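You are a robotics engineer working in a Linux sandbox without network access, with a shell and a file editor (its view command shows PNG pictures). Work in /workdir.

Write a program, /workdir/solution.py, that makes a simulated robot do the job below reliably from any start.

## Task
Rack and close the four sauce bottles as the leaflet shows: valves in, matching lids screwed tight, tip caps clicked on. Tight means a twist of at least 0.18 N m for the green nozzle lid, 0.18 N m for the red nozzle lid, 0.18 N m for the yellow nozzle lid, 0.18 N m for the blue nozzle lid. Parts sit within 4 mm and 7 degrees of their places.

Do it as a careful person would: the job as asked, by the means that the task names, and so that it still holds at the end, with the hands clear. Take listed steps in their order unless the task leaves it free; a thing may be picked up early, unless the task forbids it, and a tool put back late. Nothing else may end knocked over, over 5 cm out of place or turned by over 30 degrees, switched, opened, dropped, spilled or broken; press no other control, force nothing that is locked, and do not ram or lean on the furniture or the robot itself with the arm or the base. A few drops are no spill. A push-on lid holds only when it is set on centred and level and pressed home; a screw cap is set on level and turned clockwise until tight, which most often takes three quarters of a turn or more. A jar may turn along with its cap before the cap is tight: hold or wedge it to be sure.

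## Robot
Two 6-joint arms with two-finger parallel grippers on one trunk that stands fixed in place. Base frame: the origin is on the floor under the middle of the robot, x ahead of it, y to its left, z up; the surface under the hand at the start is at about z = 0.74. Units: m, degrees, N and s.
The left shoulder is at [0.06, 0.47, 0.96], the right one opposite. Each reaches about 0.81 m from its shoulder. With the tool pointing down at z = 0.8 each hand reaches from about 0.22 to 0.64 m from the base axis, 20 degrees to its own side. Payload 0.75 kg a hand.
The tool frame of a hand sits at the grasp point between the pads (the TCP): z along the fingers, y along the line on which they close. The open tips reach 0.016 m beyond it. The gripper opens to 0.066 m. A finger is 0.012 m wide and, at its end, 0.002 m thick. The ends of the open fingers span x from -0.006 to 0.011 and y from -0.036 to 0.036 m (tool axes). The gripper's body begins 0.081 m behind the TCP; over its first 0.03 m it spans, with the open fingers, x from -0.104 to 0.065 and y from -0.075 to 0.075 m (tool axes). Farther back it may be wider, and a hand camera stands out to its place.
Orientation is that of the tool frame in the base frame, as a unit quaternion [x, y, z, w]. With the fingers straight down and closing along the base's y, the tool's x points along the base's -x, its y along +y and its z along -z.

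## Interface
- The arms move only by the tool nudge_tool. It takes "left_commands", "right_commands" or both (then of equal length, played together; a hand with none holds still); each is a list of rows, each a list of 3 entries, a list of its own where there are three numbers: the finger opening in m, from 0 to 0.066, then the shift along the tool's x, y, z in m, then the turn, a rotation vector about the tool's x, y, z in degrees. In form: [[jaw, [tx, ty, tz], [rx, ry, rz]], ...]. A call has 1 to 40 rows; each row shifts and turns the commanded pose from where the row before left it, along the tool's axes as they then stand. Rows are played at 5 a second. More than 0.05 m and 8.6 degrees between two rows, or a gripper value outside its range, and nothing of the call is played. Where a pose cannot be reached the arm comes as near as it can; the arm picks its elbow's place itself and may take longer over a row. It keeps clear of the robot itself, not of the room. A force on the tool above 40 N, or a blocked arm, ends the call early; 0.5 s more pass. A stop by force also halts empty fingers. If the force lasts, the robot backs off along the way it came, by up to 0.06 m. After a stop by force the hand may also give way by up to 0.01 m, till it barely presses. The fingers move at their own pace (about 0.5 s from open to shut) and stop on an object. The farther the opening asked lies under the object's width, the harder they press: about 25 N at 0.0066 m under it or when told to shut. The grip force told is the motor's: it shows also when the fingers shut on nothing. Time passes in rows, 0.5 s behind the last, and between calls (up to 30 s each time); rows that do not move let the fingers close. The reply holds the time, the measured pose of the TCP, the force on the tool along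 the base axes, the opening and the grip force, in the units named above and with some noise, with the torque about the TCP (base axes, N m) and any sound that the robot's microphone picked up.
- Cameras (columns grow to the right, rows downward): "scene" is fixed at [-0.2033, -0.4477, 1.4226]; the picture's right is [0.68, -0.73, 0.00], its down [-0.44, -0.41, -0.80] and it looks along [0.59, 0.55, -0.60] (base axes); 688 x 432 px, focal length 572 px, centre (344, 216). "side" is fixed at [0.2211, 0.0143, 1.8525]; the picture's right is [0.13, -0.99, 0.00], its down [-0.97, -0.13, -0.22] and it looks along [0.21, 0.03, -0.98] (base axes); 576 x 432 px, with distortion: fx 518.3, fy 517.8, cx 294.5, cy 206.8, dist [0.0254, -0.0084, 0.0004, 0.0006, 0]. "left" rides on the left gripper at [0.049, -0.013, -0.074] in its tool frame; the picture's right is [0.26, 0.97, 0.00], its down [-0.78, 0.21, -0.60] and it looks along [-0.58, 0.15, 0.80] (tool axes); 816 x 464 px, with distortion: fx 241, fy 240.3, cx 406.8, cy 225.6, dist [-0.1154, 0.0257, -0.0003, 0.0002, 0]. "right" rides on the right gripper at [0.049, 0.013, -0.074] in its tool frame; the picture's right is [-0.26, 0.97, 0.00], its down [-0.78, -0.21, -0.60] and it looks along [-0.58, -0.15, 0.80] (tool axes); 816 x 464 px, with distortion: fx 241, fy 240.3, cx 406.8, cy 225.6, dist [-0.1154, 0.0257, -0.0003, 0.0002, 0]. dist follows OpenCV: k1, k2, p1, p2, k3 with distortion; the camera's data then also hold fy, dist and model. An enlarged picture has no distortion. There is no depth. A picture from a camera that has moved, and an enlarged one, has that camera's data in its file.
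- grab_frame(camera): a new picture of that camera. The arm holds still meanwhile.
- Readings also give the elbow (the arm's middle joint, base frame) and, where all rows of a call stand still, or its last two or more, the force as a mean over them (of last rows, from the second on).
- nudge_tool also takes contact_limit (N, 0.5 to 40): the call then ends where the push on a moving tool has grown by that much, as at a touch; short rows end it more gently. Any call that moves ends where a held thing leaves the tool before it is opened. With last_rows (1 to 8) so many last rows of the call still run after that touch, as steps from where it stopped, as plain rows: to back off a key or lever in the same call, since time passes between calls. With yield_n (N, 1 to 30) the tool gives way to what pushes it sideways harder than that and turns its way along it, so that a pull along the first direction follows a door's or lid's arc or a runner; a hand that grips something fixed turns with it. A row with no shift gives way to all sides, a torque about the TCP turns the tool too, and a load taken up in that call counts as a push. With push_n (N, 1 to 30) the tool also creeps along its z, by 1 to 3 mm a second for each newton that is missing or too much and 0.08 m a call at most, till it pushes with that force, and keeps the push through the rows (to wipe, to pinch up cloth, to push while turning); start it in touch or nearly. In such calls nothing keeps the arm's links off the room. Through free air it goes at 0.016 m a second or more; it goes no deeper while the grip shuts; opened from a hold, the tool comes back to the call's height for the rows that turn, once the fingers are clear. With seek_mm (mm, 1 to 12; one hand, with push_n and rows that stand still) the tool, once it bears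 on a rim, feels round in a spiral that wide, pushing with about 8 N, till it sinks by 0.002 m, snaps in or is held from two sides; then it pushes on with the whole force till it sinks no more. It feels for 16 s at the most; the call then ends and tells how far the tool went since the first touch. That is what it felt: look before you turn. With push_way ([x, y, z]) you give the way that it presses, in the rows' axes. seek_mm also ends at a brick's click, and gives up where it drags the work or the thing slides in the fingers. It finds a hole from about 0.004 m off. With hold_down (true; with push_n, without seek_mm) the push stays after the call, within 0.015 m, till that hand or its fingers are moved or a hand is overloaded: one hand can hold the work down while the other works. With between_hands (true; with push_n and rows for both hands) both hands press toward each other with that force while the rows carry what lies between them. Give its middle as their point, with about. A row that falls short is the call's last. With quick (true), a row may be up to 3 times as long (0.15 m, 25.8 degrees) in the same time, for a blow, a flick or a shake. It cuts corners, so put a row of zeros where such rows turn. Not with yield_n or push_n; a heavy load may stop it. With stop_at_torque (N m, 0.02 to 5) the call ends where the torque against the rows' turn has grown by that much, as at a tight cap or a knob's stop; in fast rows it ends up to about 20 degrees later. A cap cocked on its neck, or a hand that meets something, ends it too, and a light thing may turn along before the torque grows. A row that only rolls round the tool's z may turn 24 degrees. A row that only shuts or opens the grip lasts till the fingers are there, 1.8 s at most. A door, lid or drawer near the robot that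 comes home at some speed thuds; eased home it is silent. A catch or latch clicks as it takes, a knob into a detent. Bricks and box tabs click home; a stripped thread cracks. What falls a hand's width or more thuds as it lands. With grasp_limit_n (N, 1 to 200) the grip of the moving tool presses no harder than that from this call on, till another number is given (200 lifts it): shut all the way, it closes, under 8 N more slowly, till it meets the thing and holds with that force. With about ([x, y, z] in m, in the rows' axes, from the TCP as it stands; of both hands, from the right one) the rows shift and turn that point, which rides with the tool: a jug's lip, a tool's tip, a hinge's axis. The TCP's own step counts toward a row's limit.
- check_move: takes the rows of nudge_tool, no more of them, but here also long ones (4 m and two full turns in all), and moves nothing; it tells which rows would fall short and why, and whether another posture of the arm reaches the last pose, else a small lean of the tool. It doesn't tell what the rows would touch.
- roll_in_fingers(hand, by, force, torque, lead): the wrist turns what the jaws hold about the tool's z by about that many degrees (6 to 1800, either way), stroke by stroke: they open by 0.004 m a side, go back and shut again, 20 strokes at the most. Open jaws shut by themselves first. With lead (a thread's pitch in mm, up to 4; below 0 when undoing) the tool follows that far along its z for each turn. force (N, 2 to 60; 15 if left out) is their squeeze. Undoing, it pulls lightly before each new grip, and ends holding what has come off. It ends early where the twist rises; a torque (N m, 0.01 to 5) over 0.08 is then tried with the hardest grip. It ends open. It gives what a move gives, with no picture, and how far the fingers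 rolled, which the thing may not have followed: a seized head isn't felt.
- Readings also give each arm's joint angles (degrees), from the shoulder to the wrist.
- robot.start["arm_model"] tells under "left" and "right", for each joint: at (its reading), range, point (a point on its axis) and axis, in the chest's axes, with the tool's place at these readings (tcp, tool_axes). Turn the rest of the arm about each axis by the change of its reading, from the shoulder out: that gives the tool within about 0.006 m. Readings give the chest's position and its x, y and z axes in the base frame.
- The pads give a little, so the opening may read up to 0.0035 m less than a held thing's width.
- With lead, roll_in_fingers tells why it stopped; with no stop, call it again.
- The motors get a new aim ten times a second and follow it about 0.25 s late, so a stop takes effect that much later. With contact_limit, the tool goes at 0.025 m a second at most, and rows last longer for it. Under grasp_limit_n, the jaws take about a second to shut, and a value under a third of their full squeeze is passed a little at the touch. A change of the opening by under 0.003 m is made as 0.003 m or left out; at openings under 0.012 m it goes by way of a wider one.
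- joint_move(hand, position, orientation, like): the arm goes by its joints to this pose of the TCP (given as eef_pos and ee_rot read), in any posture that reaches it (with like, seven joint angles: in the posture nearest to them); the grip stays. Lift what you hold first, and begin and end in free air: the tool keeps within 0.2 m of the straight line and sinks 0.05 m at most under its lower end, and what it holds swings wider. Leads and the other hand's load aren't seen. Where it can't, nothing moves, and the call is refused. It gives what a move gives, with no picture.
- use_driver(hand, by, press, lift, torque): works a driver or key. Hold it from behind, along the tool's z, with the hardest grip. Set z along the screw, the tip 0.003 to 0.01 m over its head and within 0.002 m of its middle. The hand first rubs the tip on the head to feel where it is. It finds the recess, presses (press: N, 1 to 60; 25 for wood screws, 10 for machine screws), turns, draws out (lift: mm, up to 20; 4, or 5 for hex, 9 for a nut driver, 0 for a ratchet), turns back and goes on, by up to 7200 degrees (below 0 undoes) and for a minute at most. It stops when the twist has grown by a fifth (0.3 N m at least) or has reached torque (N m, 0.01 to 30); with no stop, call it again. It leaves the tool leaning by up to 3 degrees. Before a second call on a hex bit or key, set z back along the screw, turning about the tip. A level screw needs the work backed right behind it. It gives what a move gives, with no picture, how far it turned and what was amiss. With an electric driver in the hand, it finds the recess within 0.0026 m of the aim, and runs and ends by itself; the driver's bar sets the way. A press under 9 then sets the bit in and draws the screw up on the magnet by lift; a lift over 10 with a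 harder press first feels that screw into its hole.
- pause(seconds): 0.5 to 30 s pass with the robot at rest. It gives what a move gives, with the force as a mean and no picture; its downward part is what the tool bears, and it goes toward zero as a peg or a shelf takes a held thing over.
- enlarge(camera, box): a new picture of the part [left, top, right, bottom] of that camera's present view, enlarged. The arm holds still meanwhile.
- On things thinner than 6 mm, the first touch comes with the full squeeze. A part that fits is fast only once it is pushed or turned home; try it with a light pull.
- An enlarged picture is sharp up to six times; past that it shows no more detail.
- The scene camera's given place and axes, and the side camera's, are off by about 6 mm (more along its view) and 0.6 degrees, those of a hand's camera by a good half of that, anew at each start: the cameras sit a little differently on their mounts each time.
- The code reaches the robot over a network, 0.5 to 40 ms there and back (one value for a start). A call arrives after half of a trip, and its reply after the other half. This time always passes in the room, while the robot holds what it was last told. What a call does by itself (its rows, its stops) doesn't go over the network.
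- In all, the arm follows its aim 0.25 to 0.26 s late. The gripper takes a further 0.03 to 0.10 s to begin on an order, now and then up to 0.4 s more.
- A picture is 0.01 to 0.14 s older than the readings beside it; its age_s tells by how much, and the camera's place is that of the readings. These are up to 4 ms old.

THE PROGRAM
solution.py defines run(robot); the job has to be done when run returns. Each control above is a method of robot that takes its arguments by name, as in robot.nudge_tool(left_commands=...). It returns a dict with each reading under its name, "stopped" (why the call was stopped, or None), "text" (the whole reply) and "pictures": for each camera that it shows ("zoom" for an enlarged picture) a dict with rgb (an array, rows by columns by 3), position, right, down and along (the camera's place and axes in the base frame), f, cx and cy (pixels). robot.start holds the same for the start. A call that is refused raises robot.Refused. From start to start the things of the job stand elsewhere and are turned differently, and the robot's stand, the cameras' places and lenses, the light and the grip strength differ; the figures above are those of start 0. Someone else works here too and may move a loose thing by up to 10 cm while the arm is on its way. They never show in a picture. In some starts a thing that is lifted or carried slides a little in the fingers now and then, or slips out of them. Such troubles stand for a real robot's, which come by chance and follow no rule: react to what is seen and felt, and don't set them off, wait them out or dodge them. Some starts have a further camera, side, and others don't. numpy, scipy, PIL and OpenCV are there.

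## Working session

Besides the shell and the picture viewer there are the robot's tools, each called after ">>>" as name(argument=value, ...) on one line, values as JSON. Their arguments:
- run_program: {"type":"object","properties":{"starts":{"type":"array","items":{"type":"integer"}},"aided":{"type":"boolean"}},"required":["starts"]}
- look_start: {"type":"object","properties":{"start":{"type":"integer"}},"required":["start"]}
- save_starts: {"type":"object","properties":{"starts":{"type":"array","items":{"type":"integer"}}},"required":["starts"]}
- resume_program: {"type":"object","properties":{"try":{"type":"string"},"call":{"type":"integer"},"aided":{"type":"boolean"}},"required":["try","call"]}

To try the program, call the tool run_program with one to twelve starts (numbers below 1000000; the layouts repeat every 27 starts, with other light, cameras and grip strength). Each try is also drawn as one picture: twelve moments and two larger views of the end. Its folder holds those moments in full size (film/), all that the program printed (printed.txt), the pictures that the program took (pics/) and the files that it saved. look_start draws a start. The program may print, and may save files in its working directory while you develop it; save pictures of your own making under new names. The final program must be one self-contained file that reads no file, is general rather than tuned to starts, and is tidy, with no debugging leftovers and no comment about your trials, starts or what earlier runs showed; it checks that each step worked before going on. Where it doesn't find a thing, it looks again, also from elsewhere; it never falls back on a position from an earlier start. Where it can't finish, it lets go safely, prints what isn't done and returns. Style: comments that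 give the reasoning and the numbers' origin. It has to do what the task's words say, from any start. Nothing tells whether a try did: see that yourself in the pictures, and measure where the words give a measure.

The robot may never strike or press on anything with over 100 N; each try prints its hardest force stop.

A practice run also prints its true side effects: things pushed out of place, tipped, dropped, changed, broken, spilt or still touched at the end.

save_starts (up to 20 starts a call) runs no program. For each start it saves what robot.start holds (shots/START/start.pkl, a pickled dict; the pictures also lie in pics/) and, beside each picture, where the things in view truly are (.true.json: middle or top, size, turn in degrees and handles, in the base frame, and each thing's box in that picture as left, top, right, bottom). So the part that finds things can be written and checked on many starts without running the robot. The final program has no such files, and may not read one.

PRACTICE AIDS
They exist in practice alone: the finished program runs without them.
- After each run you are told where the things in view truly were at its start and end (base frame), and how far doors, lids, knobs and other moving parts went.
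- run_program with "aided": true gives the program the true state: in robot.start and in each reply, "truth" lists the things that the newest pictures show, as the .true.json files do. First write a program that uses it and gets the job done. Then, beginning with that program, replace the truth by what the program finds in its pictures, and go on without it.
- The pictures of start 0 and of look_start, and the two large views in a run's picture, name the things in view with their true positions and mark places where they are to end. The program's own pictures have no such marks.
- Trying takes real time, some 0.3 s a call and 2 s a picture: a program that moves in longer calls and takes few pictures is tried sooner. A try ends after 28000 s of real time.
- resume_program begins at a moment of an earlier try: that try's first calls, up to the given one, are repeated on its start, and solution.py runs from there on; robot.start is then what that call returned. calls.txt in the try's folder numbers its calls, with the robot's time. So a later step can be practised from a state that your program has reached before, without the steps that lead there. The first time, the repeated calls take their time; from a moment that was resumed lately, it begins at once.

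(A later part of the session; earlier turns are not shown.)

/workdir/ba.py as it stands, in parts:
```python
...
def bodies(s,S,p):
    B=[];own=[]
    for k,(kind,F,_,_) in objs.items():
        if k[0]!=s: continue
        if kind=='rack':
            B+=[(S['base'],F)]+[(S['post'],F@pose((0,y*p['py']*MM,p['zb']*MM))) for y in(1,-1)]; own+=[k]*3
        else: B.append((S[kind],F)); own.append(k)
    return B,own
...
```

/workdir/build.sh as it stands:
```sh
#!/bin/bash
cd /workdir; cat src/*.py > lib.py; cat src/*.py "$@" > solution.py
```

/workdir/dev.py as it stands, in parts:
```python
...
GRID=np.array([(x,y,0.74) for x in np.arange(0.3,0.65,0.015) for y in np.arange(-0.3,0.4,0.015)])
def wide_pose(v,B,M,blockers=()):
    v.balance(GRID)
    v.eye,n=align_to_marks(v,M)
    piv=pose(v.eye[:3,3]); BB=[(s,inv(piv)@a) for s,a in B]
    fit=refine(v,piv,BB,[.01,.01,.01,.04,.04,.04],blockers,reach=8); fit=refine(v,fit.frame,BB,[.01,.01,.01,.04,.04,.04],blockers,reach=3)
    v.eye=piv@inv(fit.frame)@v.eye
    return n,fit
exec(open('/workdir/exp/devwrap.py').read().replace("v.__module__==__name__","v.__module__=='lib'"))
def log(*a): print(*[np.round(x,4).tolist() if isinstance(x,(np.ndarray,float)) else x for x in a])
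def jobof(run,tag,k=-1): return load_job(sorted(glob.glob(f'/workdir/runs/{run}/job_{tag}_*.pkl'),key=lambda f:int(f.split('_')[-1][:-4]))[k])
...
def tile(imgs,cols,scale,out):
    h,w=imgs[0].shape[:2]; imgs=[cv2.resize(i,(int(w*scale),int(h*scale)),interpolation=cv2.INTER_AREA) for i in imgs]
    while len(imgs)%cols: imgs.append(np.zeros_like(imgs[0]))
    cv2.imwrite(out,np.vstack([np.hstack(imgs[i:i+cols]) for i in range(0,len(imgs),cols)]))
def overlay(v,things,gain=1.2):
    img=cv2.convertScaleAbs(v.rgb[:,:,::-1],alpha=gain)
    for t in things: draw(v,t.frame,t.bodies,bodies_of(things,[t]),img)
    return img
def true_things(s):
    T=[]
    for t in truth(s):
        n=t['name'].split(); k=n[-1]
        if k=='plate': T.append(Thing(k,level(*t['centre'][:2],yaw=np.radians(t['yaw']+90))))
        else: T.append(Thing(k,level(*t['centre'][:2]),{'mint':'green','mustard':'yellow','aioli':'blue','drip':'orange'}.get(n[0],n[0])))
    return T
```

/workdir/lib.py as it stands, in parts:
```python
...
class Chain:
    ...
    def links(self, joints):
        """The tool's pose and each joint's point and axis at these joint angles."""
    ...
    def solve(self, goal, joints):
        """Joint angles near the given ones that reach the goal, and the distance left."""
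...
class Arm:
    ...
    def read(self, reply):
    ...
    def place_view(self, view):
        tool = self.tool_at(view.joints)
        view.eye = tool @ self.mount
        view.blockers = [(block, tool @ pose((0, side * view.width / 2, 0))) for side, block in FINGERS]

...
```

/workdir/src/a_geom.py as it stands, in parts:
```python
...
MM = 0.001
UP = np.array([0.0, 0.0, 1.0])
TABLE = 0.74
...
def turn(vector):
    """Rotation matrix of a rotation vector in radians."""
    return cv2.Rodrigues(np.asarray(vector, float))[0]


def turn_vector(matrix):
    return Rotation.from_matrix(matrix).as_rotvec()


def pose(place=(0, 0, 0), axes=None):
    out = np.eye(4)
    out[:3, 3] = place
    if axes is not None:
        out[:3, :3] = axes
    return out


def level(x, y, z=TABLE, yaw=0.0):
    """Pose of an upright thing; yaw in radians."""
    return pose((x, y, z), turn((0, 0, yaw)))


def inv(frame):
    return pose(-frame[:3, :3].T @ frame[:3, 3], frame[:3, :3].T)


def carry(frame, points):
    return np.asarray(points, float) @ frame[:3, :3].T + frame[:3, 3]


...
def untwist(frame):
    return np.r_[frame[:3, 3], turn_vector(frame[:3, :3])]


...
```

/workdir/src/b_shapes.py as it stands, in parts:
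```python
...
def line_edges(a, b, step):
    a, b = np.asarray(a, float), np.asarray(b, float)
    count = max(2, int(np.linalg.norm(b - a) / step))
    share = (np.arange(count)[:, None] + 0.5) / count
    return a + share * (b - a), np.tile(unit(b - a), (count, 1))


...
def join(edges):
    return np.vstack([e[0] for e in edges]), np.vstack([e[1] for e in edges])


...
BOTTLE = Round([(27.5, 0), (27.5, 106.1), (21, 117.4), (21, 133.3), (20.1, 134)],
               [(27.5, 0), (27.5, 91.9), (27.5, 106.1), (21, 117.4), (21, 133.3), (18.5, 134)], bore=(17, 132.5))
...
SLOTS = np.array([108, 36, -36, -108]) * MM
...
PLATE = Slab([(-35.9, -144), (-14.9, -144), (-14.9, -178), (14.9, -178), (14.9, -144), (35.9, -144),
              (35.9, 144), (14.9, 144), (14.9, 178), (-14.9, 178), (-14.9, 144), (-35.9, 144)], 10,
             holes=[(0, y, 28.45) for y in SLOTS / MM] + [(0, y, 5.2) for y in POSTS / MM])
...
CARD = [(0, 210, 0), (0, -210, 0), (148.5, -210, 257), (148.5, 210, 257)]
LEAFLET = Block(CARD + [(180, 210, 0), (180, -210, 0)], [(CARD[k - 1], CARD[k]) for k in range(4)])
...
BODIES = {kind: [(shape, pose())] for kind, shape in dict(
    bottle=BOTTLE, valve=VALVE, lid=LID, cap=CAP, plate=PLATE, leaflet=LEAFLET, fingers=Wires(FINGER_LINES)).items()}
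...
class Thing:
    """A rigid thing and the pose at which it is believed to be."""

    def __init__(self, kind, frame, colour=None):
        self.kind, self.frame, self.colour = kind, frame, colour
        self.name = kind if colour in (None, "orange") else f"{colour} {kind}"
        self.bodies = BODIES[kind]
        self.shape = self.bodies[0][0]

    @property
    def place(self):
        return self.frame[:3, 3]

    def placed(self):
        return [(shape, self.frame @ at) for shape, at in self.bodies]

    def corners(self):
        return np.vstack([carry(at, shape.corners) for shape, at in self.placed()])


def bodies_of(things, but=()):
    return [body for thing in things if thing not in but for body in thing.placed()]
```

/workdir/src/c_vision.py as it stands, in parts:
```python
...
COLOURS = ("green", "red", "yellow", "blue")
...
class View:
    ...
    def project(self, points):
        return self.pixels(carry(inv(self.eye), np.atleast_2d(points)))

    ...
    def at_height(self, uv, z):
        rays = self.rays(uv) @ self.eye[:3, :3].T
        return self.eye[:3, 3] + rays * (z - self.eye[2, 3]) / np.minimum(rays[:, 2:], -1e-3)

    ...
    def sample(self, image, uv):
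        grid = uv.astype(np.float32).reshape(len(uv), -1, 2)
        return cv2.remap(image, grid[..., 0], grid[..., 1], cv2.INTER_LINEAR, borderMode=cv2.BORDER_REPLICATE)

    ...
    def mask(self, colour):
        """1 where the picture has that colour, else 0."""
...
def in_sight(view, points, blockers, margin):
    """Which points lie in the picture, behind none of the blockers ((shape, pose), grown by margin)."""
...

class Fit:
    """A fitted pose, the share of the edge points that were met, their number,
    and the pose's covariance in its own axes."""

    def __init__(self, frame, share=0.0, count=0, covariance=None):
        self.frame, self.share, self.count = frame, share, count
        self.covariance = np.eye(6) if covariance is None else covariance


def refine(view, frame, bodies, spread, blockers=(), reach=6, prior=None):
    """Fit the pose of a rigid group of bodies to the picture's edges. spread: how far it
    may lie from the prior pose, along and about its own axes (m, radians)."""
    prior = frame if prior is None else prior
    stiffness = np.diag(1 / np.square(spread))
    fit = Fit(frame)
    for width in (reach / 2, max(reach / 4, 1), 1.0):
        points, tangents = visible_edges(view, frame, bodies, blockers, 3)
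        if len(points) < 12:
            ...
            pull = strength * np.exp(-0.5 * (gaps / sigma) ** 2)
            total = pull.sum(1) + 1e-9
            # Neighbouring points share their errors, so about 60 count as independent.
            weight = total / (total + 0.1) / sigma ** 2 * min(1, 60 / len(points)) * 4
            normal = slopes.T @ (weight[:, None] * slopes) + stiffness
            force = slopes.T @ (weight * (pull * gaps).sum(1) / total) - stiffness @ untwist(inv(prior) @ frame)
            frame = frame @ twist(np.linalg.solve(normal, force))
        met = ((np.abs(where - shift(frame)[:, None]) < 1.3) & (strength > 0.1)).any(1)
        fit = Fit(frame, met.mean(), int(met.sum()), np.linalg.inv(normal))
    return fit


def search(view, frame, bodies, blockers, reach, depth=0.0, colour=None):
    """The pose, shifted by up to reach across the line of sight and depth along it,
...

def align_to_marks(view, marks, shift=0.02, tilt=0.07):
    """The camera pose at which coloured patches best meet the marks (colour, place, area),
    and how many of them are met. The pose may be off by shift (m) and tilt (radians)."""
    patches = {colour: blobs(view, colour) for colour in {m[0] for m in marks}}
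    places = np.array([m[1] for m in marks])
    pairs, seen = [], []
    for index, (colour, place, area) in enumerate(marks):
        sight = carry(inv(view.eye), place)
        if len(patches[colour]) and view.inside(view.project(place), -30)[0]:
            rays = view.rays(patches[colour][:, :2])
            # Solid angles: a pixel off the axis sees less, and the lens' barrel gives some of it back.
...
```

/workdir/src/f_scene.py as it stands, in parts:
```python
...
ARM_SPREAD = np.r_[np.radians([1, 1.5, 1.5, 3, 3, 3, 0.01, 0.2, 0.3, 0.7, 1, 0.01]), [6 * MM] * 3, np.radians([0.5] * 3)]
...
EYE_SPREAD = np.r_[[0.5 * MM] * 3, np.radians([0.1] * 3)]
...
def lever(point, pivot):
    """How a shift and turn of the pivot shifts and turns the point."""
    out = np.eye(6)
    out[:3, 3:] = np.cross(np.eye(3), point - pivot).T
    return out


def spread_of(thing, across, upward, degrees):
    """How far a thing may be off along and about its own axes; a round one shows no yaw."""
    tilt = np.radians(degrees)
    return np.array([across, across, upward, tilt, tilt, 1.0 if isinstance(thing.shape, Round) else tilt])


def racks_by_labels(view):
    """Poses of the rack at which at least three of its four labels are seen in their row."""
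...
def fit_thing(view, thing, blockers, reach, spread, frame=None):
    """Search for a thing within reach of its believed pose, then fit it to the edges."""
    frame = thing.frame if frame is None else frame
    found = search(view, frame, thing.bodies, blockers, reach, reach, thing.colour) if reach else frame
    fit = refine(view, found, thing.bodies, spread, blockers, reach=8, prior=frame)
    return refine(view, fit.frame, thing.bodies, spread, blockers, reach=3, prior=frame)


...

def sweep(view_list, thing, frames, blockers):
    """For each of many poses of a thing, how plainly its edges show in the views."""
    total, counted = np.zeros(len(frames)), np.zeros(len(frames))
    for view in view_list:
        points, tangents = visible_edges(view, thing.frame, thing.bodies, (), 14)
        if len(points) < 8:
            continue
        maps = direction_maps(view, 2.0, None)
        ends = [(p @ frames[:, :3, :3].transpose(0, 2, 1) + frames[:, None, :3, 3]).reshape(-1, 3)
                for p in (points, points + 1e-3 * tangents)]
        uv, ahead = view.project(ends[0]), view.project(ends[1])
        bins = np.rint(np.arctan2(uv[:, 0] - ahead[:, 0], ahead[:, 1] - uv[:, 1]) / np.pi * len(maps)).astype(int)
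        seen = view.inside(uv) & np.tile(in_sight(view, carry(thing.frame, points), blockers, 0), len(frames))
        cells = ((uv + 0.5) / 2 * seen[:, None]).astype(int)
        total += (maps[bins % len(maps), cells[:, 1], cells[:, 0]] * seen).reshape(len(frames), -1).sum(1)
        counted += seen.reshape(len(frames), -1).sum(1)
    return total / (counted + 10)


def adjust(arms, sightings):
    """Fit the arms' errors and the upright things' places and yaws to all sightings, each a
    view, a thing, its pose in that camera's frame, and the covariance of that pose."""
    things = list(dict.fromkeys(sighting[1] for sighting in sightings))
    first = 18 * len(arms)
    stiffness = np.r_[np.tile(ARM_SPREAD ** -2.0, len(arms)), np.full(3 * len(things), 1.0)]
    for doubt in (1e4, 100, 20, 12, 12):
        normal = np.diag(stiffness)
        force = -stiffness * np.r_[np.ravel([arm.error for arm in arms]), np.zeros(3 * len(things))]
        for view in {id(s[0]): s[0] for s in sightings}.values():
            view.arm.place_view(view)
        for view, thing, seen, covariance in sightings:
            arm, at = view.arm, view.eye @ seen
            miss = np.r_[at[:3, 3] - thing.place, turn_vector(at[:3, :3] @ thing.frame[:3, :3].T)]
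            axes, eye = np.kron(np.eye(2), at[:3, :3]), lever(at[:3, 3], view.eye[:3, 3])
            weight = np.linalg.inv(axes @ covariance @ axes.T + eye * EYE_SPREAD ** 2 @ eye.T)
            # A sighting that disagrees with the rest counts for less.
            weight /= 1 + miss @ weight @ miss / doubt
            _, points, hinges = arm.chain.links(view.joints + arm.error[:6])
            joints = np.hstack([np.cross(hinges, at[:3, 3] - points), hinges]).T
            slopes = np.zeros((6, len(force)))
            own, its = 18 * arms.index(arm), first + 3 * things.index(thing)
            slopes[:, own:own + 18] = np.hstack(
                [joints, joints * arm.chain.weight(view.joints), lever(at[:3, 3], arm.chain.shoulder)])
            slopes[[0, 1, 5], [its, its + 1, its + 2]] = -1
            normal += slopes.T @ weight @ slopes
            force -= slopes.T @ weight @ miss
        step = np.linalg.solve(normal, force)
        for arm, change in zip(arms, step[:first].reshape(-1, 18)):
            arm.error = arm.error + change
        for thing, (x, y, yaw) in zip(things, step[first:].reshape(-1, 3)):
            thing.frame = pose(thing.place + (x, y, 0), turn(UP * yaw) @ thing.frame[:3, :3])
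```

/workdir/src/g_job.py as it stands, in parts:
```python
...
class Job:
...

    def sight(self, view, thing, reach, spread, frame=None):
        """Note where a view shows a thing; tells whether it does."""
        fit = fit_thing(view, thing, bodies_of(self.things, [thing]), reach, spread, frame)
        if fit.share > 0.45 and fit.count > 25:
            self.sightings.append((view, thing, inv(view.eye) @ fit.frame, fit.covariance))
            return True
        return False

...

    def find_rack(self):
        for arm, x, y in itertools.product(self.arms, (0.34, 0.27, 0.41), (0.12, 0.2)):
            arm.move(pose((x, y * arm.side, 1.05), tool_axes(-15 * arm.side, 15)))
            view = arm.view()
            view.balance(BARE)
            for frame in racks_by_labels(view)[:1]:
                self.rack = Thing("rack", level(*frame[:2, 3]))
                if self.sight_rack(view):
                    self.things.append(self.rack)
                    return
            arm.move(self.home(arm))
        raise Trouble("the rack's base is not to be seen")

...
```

View /workdir/v/a.png

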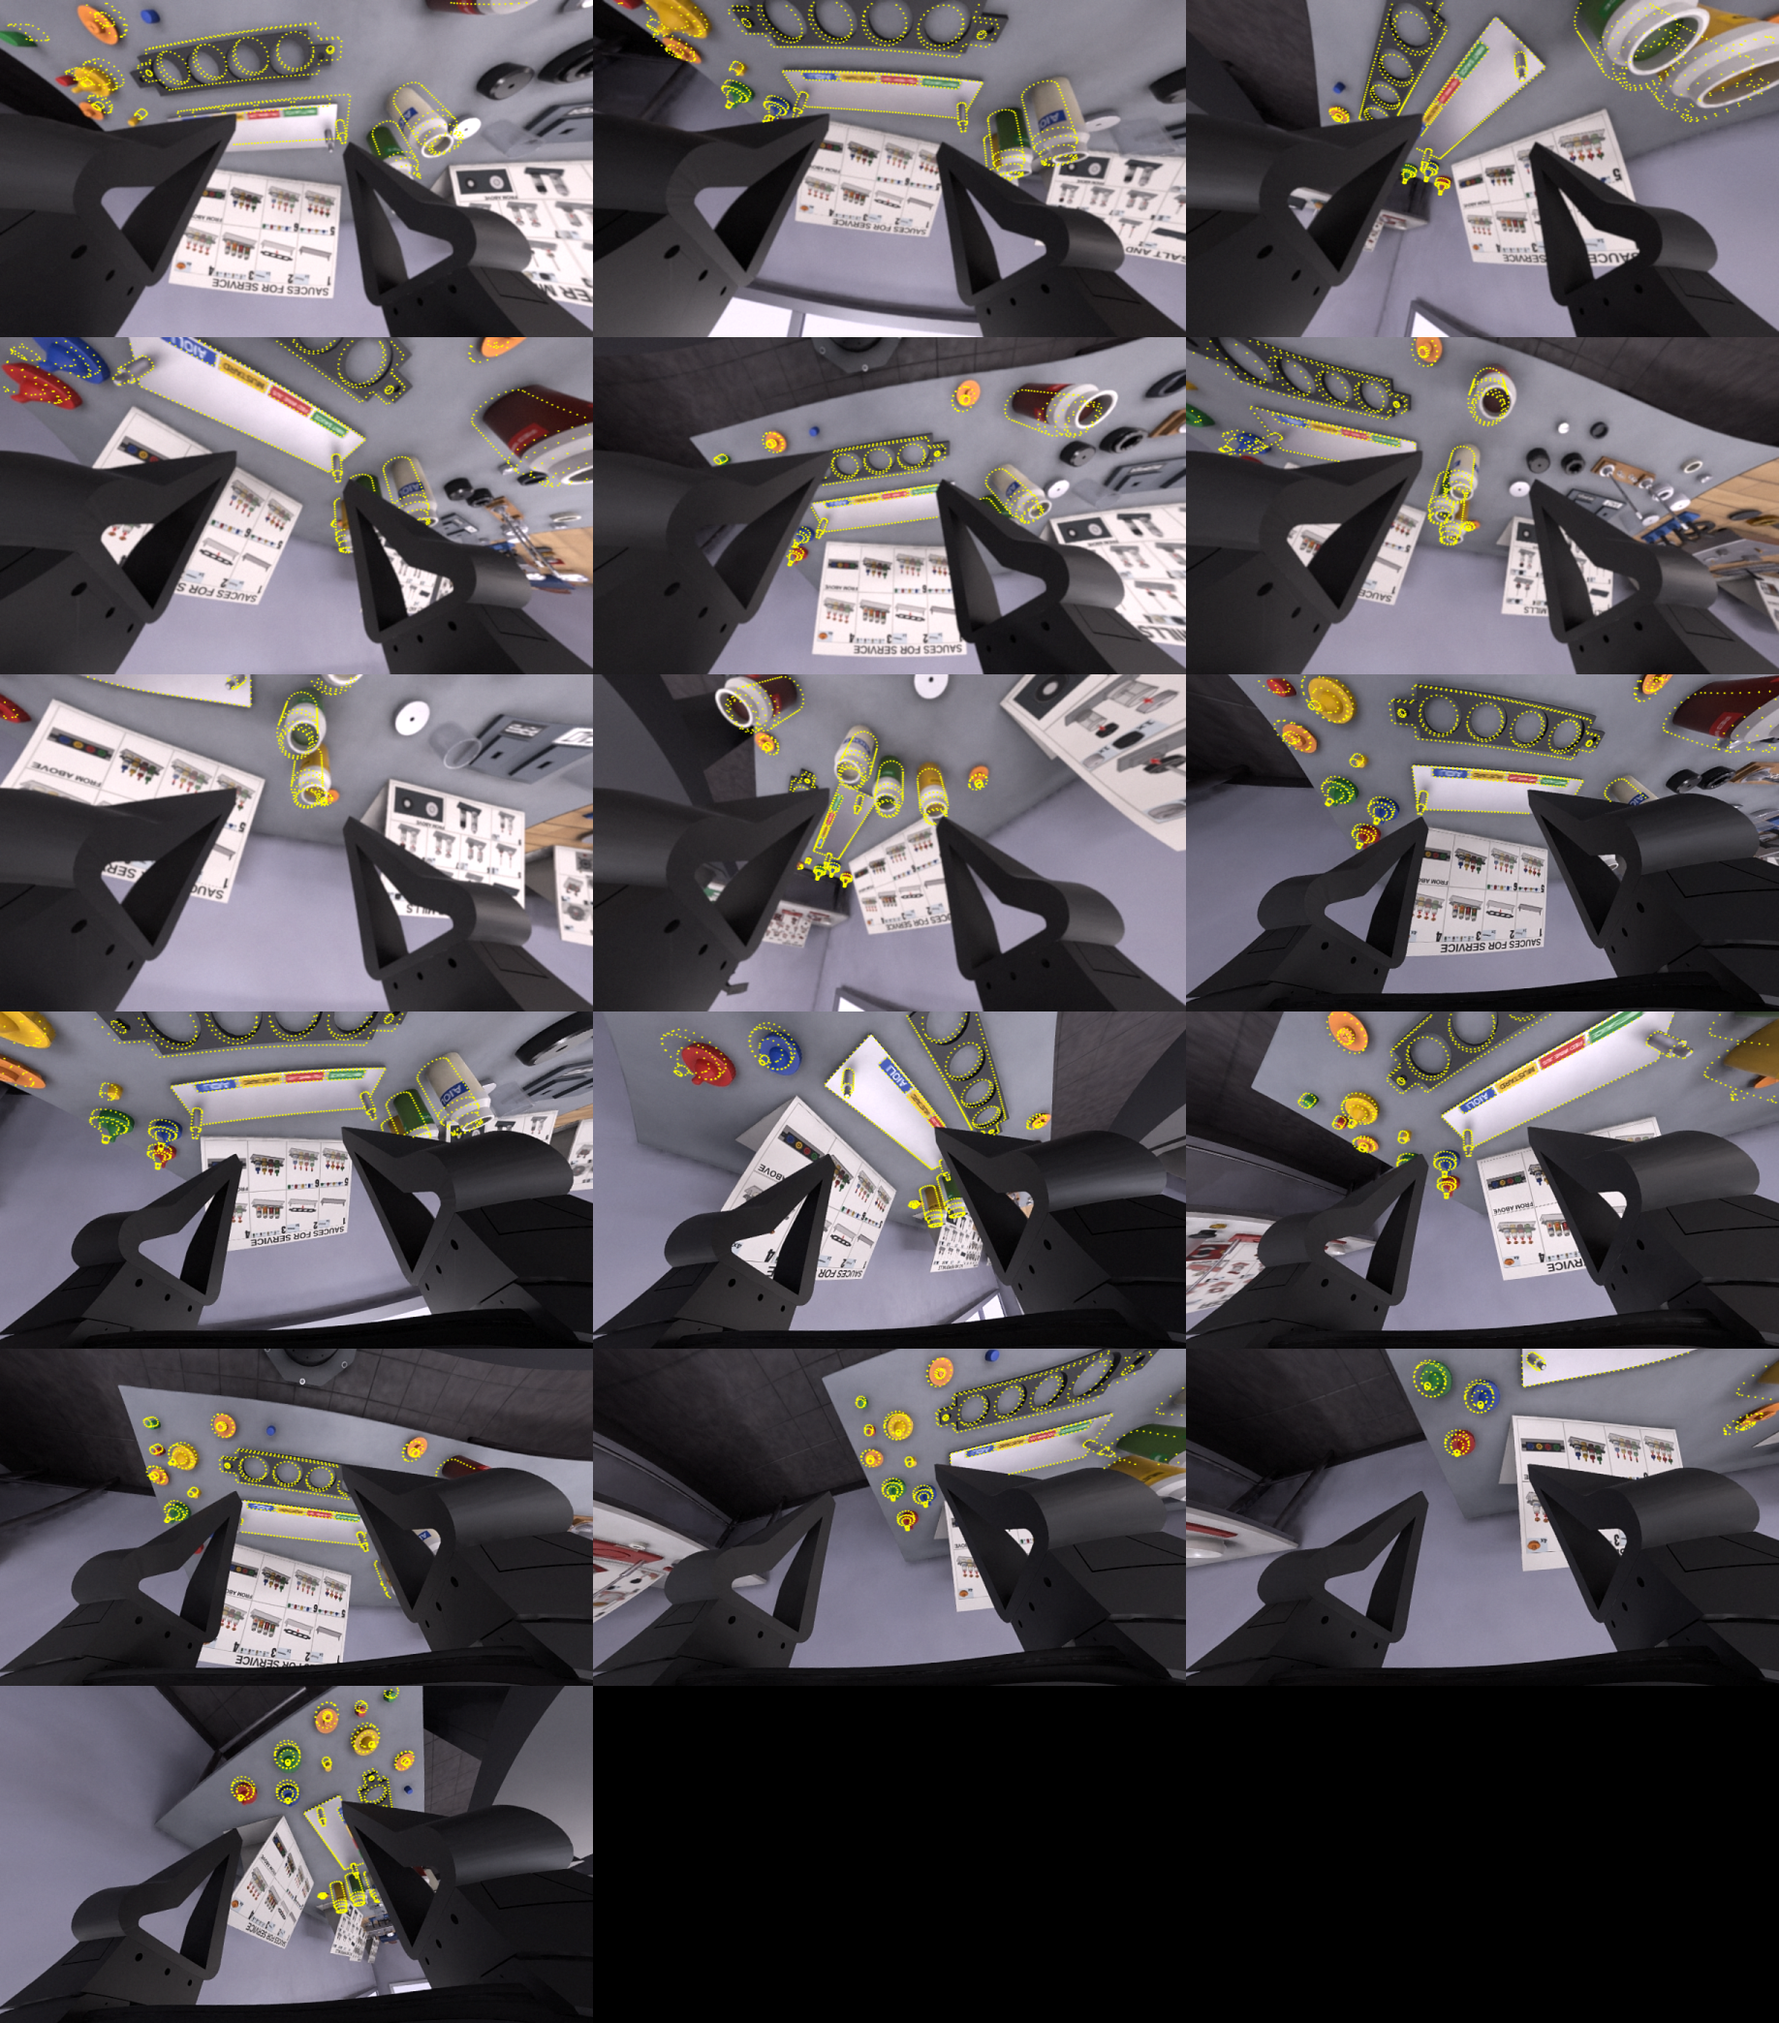

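```bash
cd /workdir; python3 - <<'E'
s=open('src/c_vision.py').read()
a=s.index("class Fit:"); b=s.index("def refine")
s=s[:a]+'''class Fit:
    """A fitted pose, the share of the edge points that were met, and their number. The picture
    alone would pull it further by the step that solves: information @ step = pull."""

    def __init__(self, frame, share=0.0, count=0, information=None, pull=None):
        self.frame, self.share, self.count, self.information, self.pull = frame, share, count, information, pull


'''+s[b:]
s=s.replace("fit = Fit(frame, met.mean(), int(met.sum()), np.linalg.inv(normal))","fit = Fit(frame, met.mean(), int(met.sum()), normal - stiffness, stiffness @ untwist(inv(prior) @ frame))")
s=s[:s.index("\n\ndef align_to_marks")]
open('src/c_vision.py','w').write(s)

s=open('src/f_scene.py').read()
a=s.index("def sweep(")
s=s[:a]+'''def adjust(arms, sightings):
    """Fit the arms' errors and the upright things' places and yaws to all sightings,
    each a view, a thing, and its fit in that camera's frame."""
    things = list(dict.fromkeys(sighting[1] for sighting in sightings))
    views = list(dict.fromkeys(sighting[0] for sighting in sightings))
    first = 18 * len(arms)
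    stiffness = np.r_[np.tile(ARM_SPREAD ** -2.0, len(arms)), np.full(3 * len(things), 1.0)]
    for doubt in (1e4, 100, 20, 12, 12):
        normal = np.diag(stiffness)
        force = -stiffness * np.r_[np.ravel([arm.error for arm in arms]), np.zeros(3 * len(things))]
        by_view = {}
        for view in views:
            arm = view.arm
            arm.place_view(view)
            _, points, hinges = arm.chain.links(view.joints + arm.error[:6])
            joints = np.hstack([np.cross(hinges, view.eye[:3, 3] - points), hinges]).T
            by_view[view] = np.hstack(
                [joints, joints * arm.chain.weight(view.joints), lever(view.eye[:3, 3], arm.chain.shoulder)])
        for view, thing, fit in sightings:
            at = view.eye @ fit.frame
            axes, eye = np.kron(np.eye(2), at[:3, :3]), lever(at[:3, 3], view.eye[:3, 3])
            information = axes @ fit.information @ axes.T
            soften = np.linalg.inv(np.eye(6) + information @ (eye * EYE_SPREAD ** 2) @ eye.T)
            step = np.r_[thing.place - at[:3, 3], turn_vector(thing.frame[:3, :3] @ at[:3, :3].T)]
            step[5] *= not thing.round
            information, pull = soften @ information, soften @ (axes @ fit.pull - information @ step)
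            # A sighting that disagrees with the rest counts for less.
            trust = 1 / (1 + pull @ np.linalg.solve(information + np.diag(np.repeat([1e4, 100], 3)), pull) / doubt)
            slopes = np.zeros((6, len(force)))
            own, its = 18 * arms.index(view.arm), first + 3 * things.index(thing)
            slopes[:, own:own + 18] = -eye @ by_view[view]
            slopes[[0, 1, 5], [its, its + 1, its + 2]] = 1, 1, not thing.round
            normal += trust * slopes.T @ information @ slopes
            force += trust * slopes.T @ pull
        step = np.linalg.solve(normal, force)
        for arm, change in zip(arms, step[:first].reshape(-1, 18)):
            arm.error = arm.error + change
        for thing, (x, y, yaw) in zip(things, step[first:].reshape(-1, 3)):
            thing.frame = pose(thing.place + (x, y, 0), turn(UP * yaw) @ thing.frame[:3, :3])
    for view in views:
        view.arm.place_view(view)


class Chart:
    """A grid over the table on which several views vote for where a thing stands."""

    def __init__(self, views, middle, half, cell=2.5 * MM):
        self.views, self.cell = views, cell
        self.xs, self.ys = (np.arange(m - h, m + h, cell) for m, h in zip(middle, half))

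    def layer(self, view, height, blockers):
        """The grid's pixels at that height over the table, and a weight for each: none where
        it is hidden, most where it is seen from near and from above."""
        points = np.stack(np.meshgrid(self.xs, self.ys, [TABLE + height], indexing="ij"), -1).reshape(-1, 3)
        uv = view.project(points)
        coarse = np.stack(np.meshgrid(*(np.arange(2.5, n, 6) for n in view.size)), -1)
        free = in_sight(view, view.at_height(coarse, TABLE + height), view.blockers + blockers, 2 * MM)
        free = view.sample(free.reshape(coarse.shape[:2]).astype(np.float32), (uv.reshape(len(self.xs), -1, 2) - 2.5) / 6)
        weight = (view.eye[2, 3] - TABLE - height) ** 2 / ((points - view.eye[:3, 3]) ** 2).sum(1) ** 2 * view.inside(uv)
        return uv.reshape(len(self.xs), -1, 2), (weight.reshape(free.shape) * (free > 0.9)).astype(np.float32)

    def band(self, inner, outer):
        """A kernel over the ring between two radii, and each of its cells' offsets."""
        offsets = np.mgrid[[slice(-int(outer / self.cell) - 1, int(outer / self.cell) + 2)] * 2] * self.cell
        radius = np.hypot(*offsets)
        kernel = np.clip(np.minimum(radius - inner, outer - radius) / self.cell + 0.5, 0, 1)
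        return (kernel / kernel.sum()).astype(np.float32), offsets / (radius + 1e-9)

    def rings(self, height, radius, blockers):
        """How plainly a level circle at that height shows around each cell."""
        kernel, (u, v) = self.band(radius - 2.5 * MM, radius + 2.5 * MM)
        votes = weights = 0
        for view in self.views:
            uv, weight = self.layer(view, height, blockers)
            image = np.sqrt(view.sample(view.smooth, uv) + 30)
            gx, gy = cv2.Sobel(image, -1, 0, 1, scale=0.25), cv2.Sobel(image, -1, 1, 0, scale=0.25)
            # An edge counts by the cosine of twice its angle with the circle, so clutter cancels.
            scale = weight / ((gx * gx + gy * gy).sum(2) + 0.5)
            votes += (cv2.filter2D((gx * gx - gy * gy).sum(2) * scale, -1, kernel * (u * u - v * v))
                      + cv2.filter2D((2 * gx * gy).sum(2) * scale, -1, kernel * 2 * u * v))
            weights += cv2.filter2D(weight, -1, kernel)
        return votes / (weights + 3)

    def discs(self, colours, radius, blockers):
        """For each colour, how well a low part of that radius and colour, with none
        of that colour around it, explains the pictures at each cell."""
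        layers = [(view, *self.layer(view, 9 * MM, blockers)) for view in self.views]
        inside, around = self.band(-1, 0.75 * radius)[0], self.band(radius + 6 * MM, radius + 13 * MM)[0]
        weights = sum(weight for _, _, weight in layers)
        scores = {}
        for colour in colours:
            votes = sum(view.sample(view.mask(colour), uv) * weight for view, uv, weight in layers)
            share = [cv2.filter2D(votes, -1, k) / (cv2.filter2D(weights, -1, k) + 1.5) for k in (inside, around)]
            scores[colour] = share[0] - 1.5 * share[1]
        return scores

    def peaks(self, score, count, apart_by):
        """The highest peaks: score and place."""
        score, found = score.copy(), []
        for _ in range(count):
            i, j = np.unravel_index(score.argmax(), score.shape)
            found.append((float(score[i, j]), np.array([self.xs[i], self.ys[j], TABLE])))
            score[np.hypot(self.xs[:, None] - self.xs[i], self.ys - self.ys[j]) < apart_by] = -1
        return found


def find_plate(chart, blockers):
    """Score and pose of the best row of four rings the size of the plate's holes."""
    rings = chart.rings(PLATE.height, PLATE.holes[0, 2], blockers)
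    best = []
    for yaw in np.radians(np.arange(-30, 31, 1.5)):
        shifts = np.outer(SLOTS / chart.cell, [np.cos(yaw), -np.sin(yaw)])
        row = np.mean([cv2.warpAffine(rings, np.c_[np.eye(2), shift], rings.shape[::-1]) for shift in shifts], axis=0)
        score, place = chart.peaks(row, 1, 0)[0]
        best.append((score, level(*place, yaw)))
    return max(best, key=lambda entry: entry[0])


def find_leaflet(views, rack):
    """The pose behind the rack at which the card's outline is brighter inside than outside."""
    grid = np.array(list(itertools.product(np.arange(0.05, 0.26, 0.008), np.arange(-0.1, 0.11, 0.01),
                                           np.radians(np.arange(-21, 22, 2)))))
    outline = join([line_edges(a, b, 0.04) for a, b in LEAFLET.lines])[0]
    middle = np.mean(CARD, axis=0) * MM
    points = np.vstack([middle + (outline - middle) * scale for scale in (0.96, 1.06)])
    c, s = np.cos(grid[:, 2:]), np.sin(grid[:, 2:])
    points = np.stack([c * points[:, 0] - s * points[:, 1] + grid[:, :1], s * points[:, 0] + c * points[:, 1]
                       + grid[:, 1:2], 0 * c + points[:, 2]], -1)
    points, total = carry(rack.frame, points.reshape(-1, 3)), 0
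    for view in views:
        uv = view.project(points)
        bright = np.log(cv2.dilate(view.smooth.min(2), np.ones((3, 3))) + 10)
        # The black fingers and all else that is very dark tell nothing.
        seen = view.sample(bright, uv.reshape(len(grid), -1, 2))
        valid = view.inside(uv).reshape(seen.shape) & (seen > np.percentile(bright, 98) - 1.1)
        inner, outer = np.split(seen, 2, axis=1)
        total += (np.clip(inner - outer, -0.2, 0.2) * np.logical_and(*np.split(valid, 2, axis=1))).sum(1)
    x, y, yaw = grid[total.argmax()]
    return rack.frame @ level(x, y, 0, yaw)


def sauce_colours(views, bottle, blockers):
    """For each colour, the share of the bottle's body that shows it. The aioli is cream,
    so for blue counts what has none of the other colours."""
    counts = np.zeros(4)
    for view in views:
        toward = np.arctan2(*(view.eye[:3, 3] - bottle.place)[1::-1])
        points = np.array([(0.028 * np.cos(toward + a), 0.028 * np.sin(toward + a), z)
                           for a in np.linspace(-0.9, 0.9, 7) for z in np.arange(0.015, 0.085, 0.01)]) + bottle.place
        uv = view.project(points)[in_sight(view, points, view.blockers + blockers, 2 * MM)]
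        if len(uv):
            green, red, yellow, orange = (view.sample(view.mask(c), uv).sum() for c in ("green", "red", "yellow", "orange"))
            counts += green, red, yellow + orange, max(0, len(uv) - green - red - yellow - orange)
    return counts / (counts.sum() + 1)
'''
s=s.replace("1.0 if isinstance(thing.shape, Round) else tilt","1e-4 if thing.round else tilt")
open('src/f_scene.py','w').write(s)
s=open('src/b_shapes.py').read()
s=s.replace("        self.shape = self.bodies[0][0]\n","        self.shape = self.bodies[0][0]\n        self.round = isinstance(self.shape, Round)\n")
open('src/b_shapes.py','w').write(s)

s=open('src/g_job.py').read()
a=s.index("    def sight(self"); b=s.index("    def find_rack")
s=s[:a]+'''    def sight(self, view, thing, reach, frame=None):
        """Note where a view shows a thing that may be off by reach; tells whether it does."""
        self.sightings = [s for s in self.sightings if s[:2] != (view, thing)]
        spread = spread_of(thing, max(reach, 3 * MM), max(reach, 3 * MM), max(reach / 0.003, 1))
        fit = fit_thing(view, thing, bodies_of(self.things, [thing]), reach, spread, frame)
        if fit.share > 0.5 and fit.count > 15:
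            fit.frame = inv(view.eye) @ fit.frame
            self.sightings.append((view, thing, fit))
            return True
        return False

    def sight_rack(self, view):
        return any(self.sight(view, self.rack, 0.012, frame) for frame in racks_by_labels(view)[:1])

    def sight_all(self, things, reach):
        """Sight the things in the views that are near enough to them, and fit everything anew."""
        for thing, view in itertools.product(things, self.views):
            if np.linalg.norm(thing.place - view.eye[:3, 3]) < 0.55:
                self.sight(view, thing, reach)
        adjust(self.arms, self.sightings)
        for view in self.views:
            view.arm.place_view(view)

    def survey(self):
        """Find all parts in the views, the large ones first, since they hide the small ones."""
        self.sight_all([self.rack], 0.008)
        chart = Chart(self.views, (0.5, self.rack.place[1] + 0.02), (0.35, 0.52))
        score, frame = find_plate(chart, self.rack.placed())
        log('plate',score)
        self.plate = Thing("plate", frame)
        self.things.append(self.plate)
        self.sight_all([self.rack, self.plate], 0.005)
        self.leaflet = Thing("leaflet", find_leaflet(self.views, self.rack))
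        self.things.append(self.leaflet)
        peaks = chart.peaks(chart.rings(BOTTLE.height, 19.5 * MM, []), 5, 0.05)
        log('bottles',[round(p[0],2) for p in peaks])
        bottles = [Thing("bottle", level(*place)) for _, place in peaks[:4]]
        self.things += bottles
        self.sight_all(bottles + [self.leaflet], 0.006)
        shares = np.array([sauce_colours(self.views, b, bodies_of(self.things, [b])) for b in bottles])
        order = max(itertools.permutations(range(4)), key=lambda order: shares[range(4), order].sum())
        log('colours',shares[range(4), order].round(2))
        for bottle, index in zip(bottles, order):
            bottle.colour = COLOURS[index]
        for kind, colours, count in (("lid", COLOURS, 1), ("valve", ["orange"], 4), ("cap", COLOURS, 1)):
            found = []
            for colour, score in chart.discs(colours, BODIES[kind][0][0].radius, bodies_of(self.things)).items():
                peaks = chart.peaks(score, count + 1, 0.03)
                log(kind,colour,[round(p[0],2) for p in peaks])
                found += [Thing(kind, level(*place), colour) for _, place in peaks[:count]]
            self.things += found
            self.sight_all(found, 0)

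'''+s[b:]
open('src/g_job.py','w').write(s)
s=open('src/b_shapes.py').read()
s=s.replace('''        self.name = kind if colour in (None, "orange") else f"{colour} {kind}"
''','').replace('''    @property
    def place(self):''','''    @property
    def name(self):
        return self.kind if self.colour in (None, "orange") else f"{self.colour} {self.kind}"

    @property
    def place(self):''')
open('src/b_shapes.py','w').write(s)
s=open('src/f_scene.py').read()
s=s.replace("found = search(view, frame, thing.bodies, blockers, reach, reach, thing.colour) if reach else frame",'''colour = None if thing.kind == "bottle" else thing.colour
    found = search(view, frame, thing.bodies, blockers, reach, reach, colour) if reach else frame''')
open('src/f_scene.py','w').write(s)
s=open('dev.py').read()
a=s.index("def wide_pose"); b=s.index("exec(open")
s=s[:a]+s[b:]+"\nimport lib; lib.log=log\n"
open('dev.py','w').write(s)
E
./build.sh; cat > t22.py <<'E'
from dev import *
import sys,time
def compare(job,s):
    T=true_things(s); pairs=[]
    for t in T:
        c=[x for x in job.things if x.kind==t.kind and x.colour==t.colour]
        if c: pairs.append((t,min(c,key=lambda x:np.linalg.norm(x.place-t.place))))
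    A=np.array([p[0].place[:2] for p in pairs]); B=np.array([p[1].place[:2] for p in pairs]); ok=np.linalg.norm(A-B,axis=1)<0.03
    a,b=A[ok]-A[ok].mean(0),B[ok]-B[ok].mean(0); th=np.arctan2((a[:,0]*b[:,1]-a[:,1]*b[:,0]).sum(),(a*b).sum()); R=turn(UP*th)[:2,:2]
    e=np.linalg.norm((A-A[ok].mean(0))@R.T+B[ok].mean(0)-B,axis=1)*1000
    return f'gauge {((B-A)[ok].mean(0)*1000).round(0)} {np.degrees(th):.1f} rms {np.sqrt((e[ok]**2).mean()):.1f} max {e.max():.1f} {pairs[e.argmax()][0].name} n={len(pairs)}'
def redo(job):
    job.sightings=[]; job.things=[job.rack]
    for a in job.arms: a.error=np.zeros(18)
    job.rack=Thing('rack',job.rack.frame); job.things=[job.rack]
    for v in job.views: v.arm.place_view(v); job.sight_rack(v)
    adjust(job.arms,job.sightings)
    for v in job.views: v.arm.place_view(v)
if __name__=='__main__':
  for run in sys.argv[1:]:
    s=int(run.split('start')[1]); job=jobof(run,'look'); t0=time.time(); redo(job); print(len(job.sightings)); job.survey()
    print(run,compare(job,s),len(job.sightings),'t',round(time.time()-t0,1))
    for a in job.arms: print(np.degrees(a.error[:12]).round(2),a.error[12:])
    tile([overlay(v,job.things) for v in job.views[1::2]],3,0.7,f'v/a{s}.png')
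E
python3 t22.py 012_start0 012_start1 012_start16
```

```text
12
plate 0.6264
bottles [0.74, 0.73, 0.68, 0.65, 0.51]
colours [0.15, 0.71, 1.0, 1.0]
lid green [0.85, 0.25]
lid red [0.73, 0.5]
lid yellow [0.84, 0.52]
lid blue [0.84, 0.28]
valve orange [0.95, 0.92, 0.91, 0.75, 0.0]
cap green [0.9, 0.27]
cap red [0.88, 0.74]
cap yellow [0.83, 0.72]
cap blue [0.91, 0.84]
012_start0 gauge [-1.  9.] 1.2 rms 1.8 max 4.9 red bottle n=16 127 t 28.7
[-1.18  0.05 -0.13  1.42  2.46 -0.74  0.    0.02  0.08  0.13  0.57  0.  ] [0.001  0.0018 0.0045 0.0034 0.0017 0.0052]
[ 0.49 -0.87  0.33  1.78 -3.74 -3.21  0.    0.04  0.06 -0.02 -0.06 -0.  ] [-0.001  -0.0018  0.002  -0.0055  0.0074  0.0021]
13
plate 0.6163
bottles [0.78, 0.73, 0.6, 0.59, 0.55]
colours [0.44, 0.17, 1.0, 0.99]
lid green [0.71, 0.27]
lid red [0.84, 0.52]
lid yellow [0.77, 0.53]
lid blue [0.85, 0.27]
valve orange [0.95, 0.93, 0.91, 0.88, 0.01]
cap green [0.89, 0.38]
cap red [0.92, 0.73]
cap yellow [0.89, 0.71]
cap blue [0.94, 0.83]
012_start1 gauge [3. 1.] -0.2 rms 0.7 max 1.3 green cap n=16 130 t 24.8
[ 0.53 -0.01  0.06 -2.39 -0.6   0.34  0.    0.02 -0.09  0.03  0.73  0.  ] [ 0.0018 -0.0011  0.0039  0.0062  0.0107 -0.0023]
[-0.37 -0.64 -0.25  1.23 -1.1   1.52  0.    0.01 -0.02 -0.06 -0.05  0.  ] [-0.0018  0.0011  0.0003 -0.0032  0.0115 -0.0016]
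13
plate 0.6561
bottles [0.78, 0.72, 0.69, 0.66, 0.48]
colours [0.6, 1.0, 0.16, 1.0]
lid green [0.86, 0.26]
lid red [0.81, 0.5]
lid yellow [0.85, 0.54]
lid blue [0.86, 0.28]
valve orange [0.94, 0.92, 0.91, 0.88, 0.0]
cap green [0.89, 0.35]
cap red [0.93, 0.72]
cap yellow [0.82, 0.69]
cap blue [0.9, 0.85]
012_start16 gauge [-2. -6.] -0.4 rms 0.9 max 1.6 yellow cap n=16 122 t 24.9
[-0.71 -0.39  0.    4.17  0.34  1.97  0.    0.01 -0.04  0.23  0.02 -0.  ] [0.0015 0.0001 0.0016 0.0011 0.0063 0.0031]
[ 0.2  -0.77  0.25 -2.21  0.72  1.78  0.    0.04 -0.07 -0.08  0.11  0.  ] [-0.0015 -0.0001  0.0039 -0.0011  0.0147  0.0009]
```

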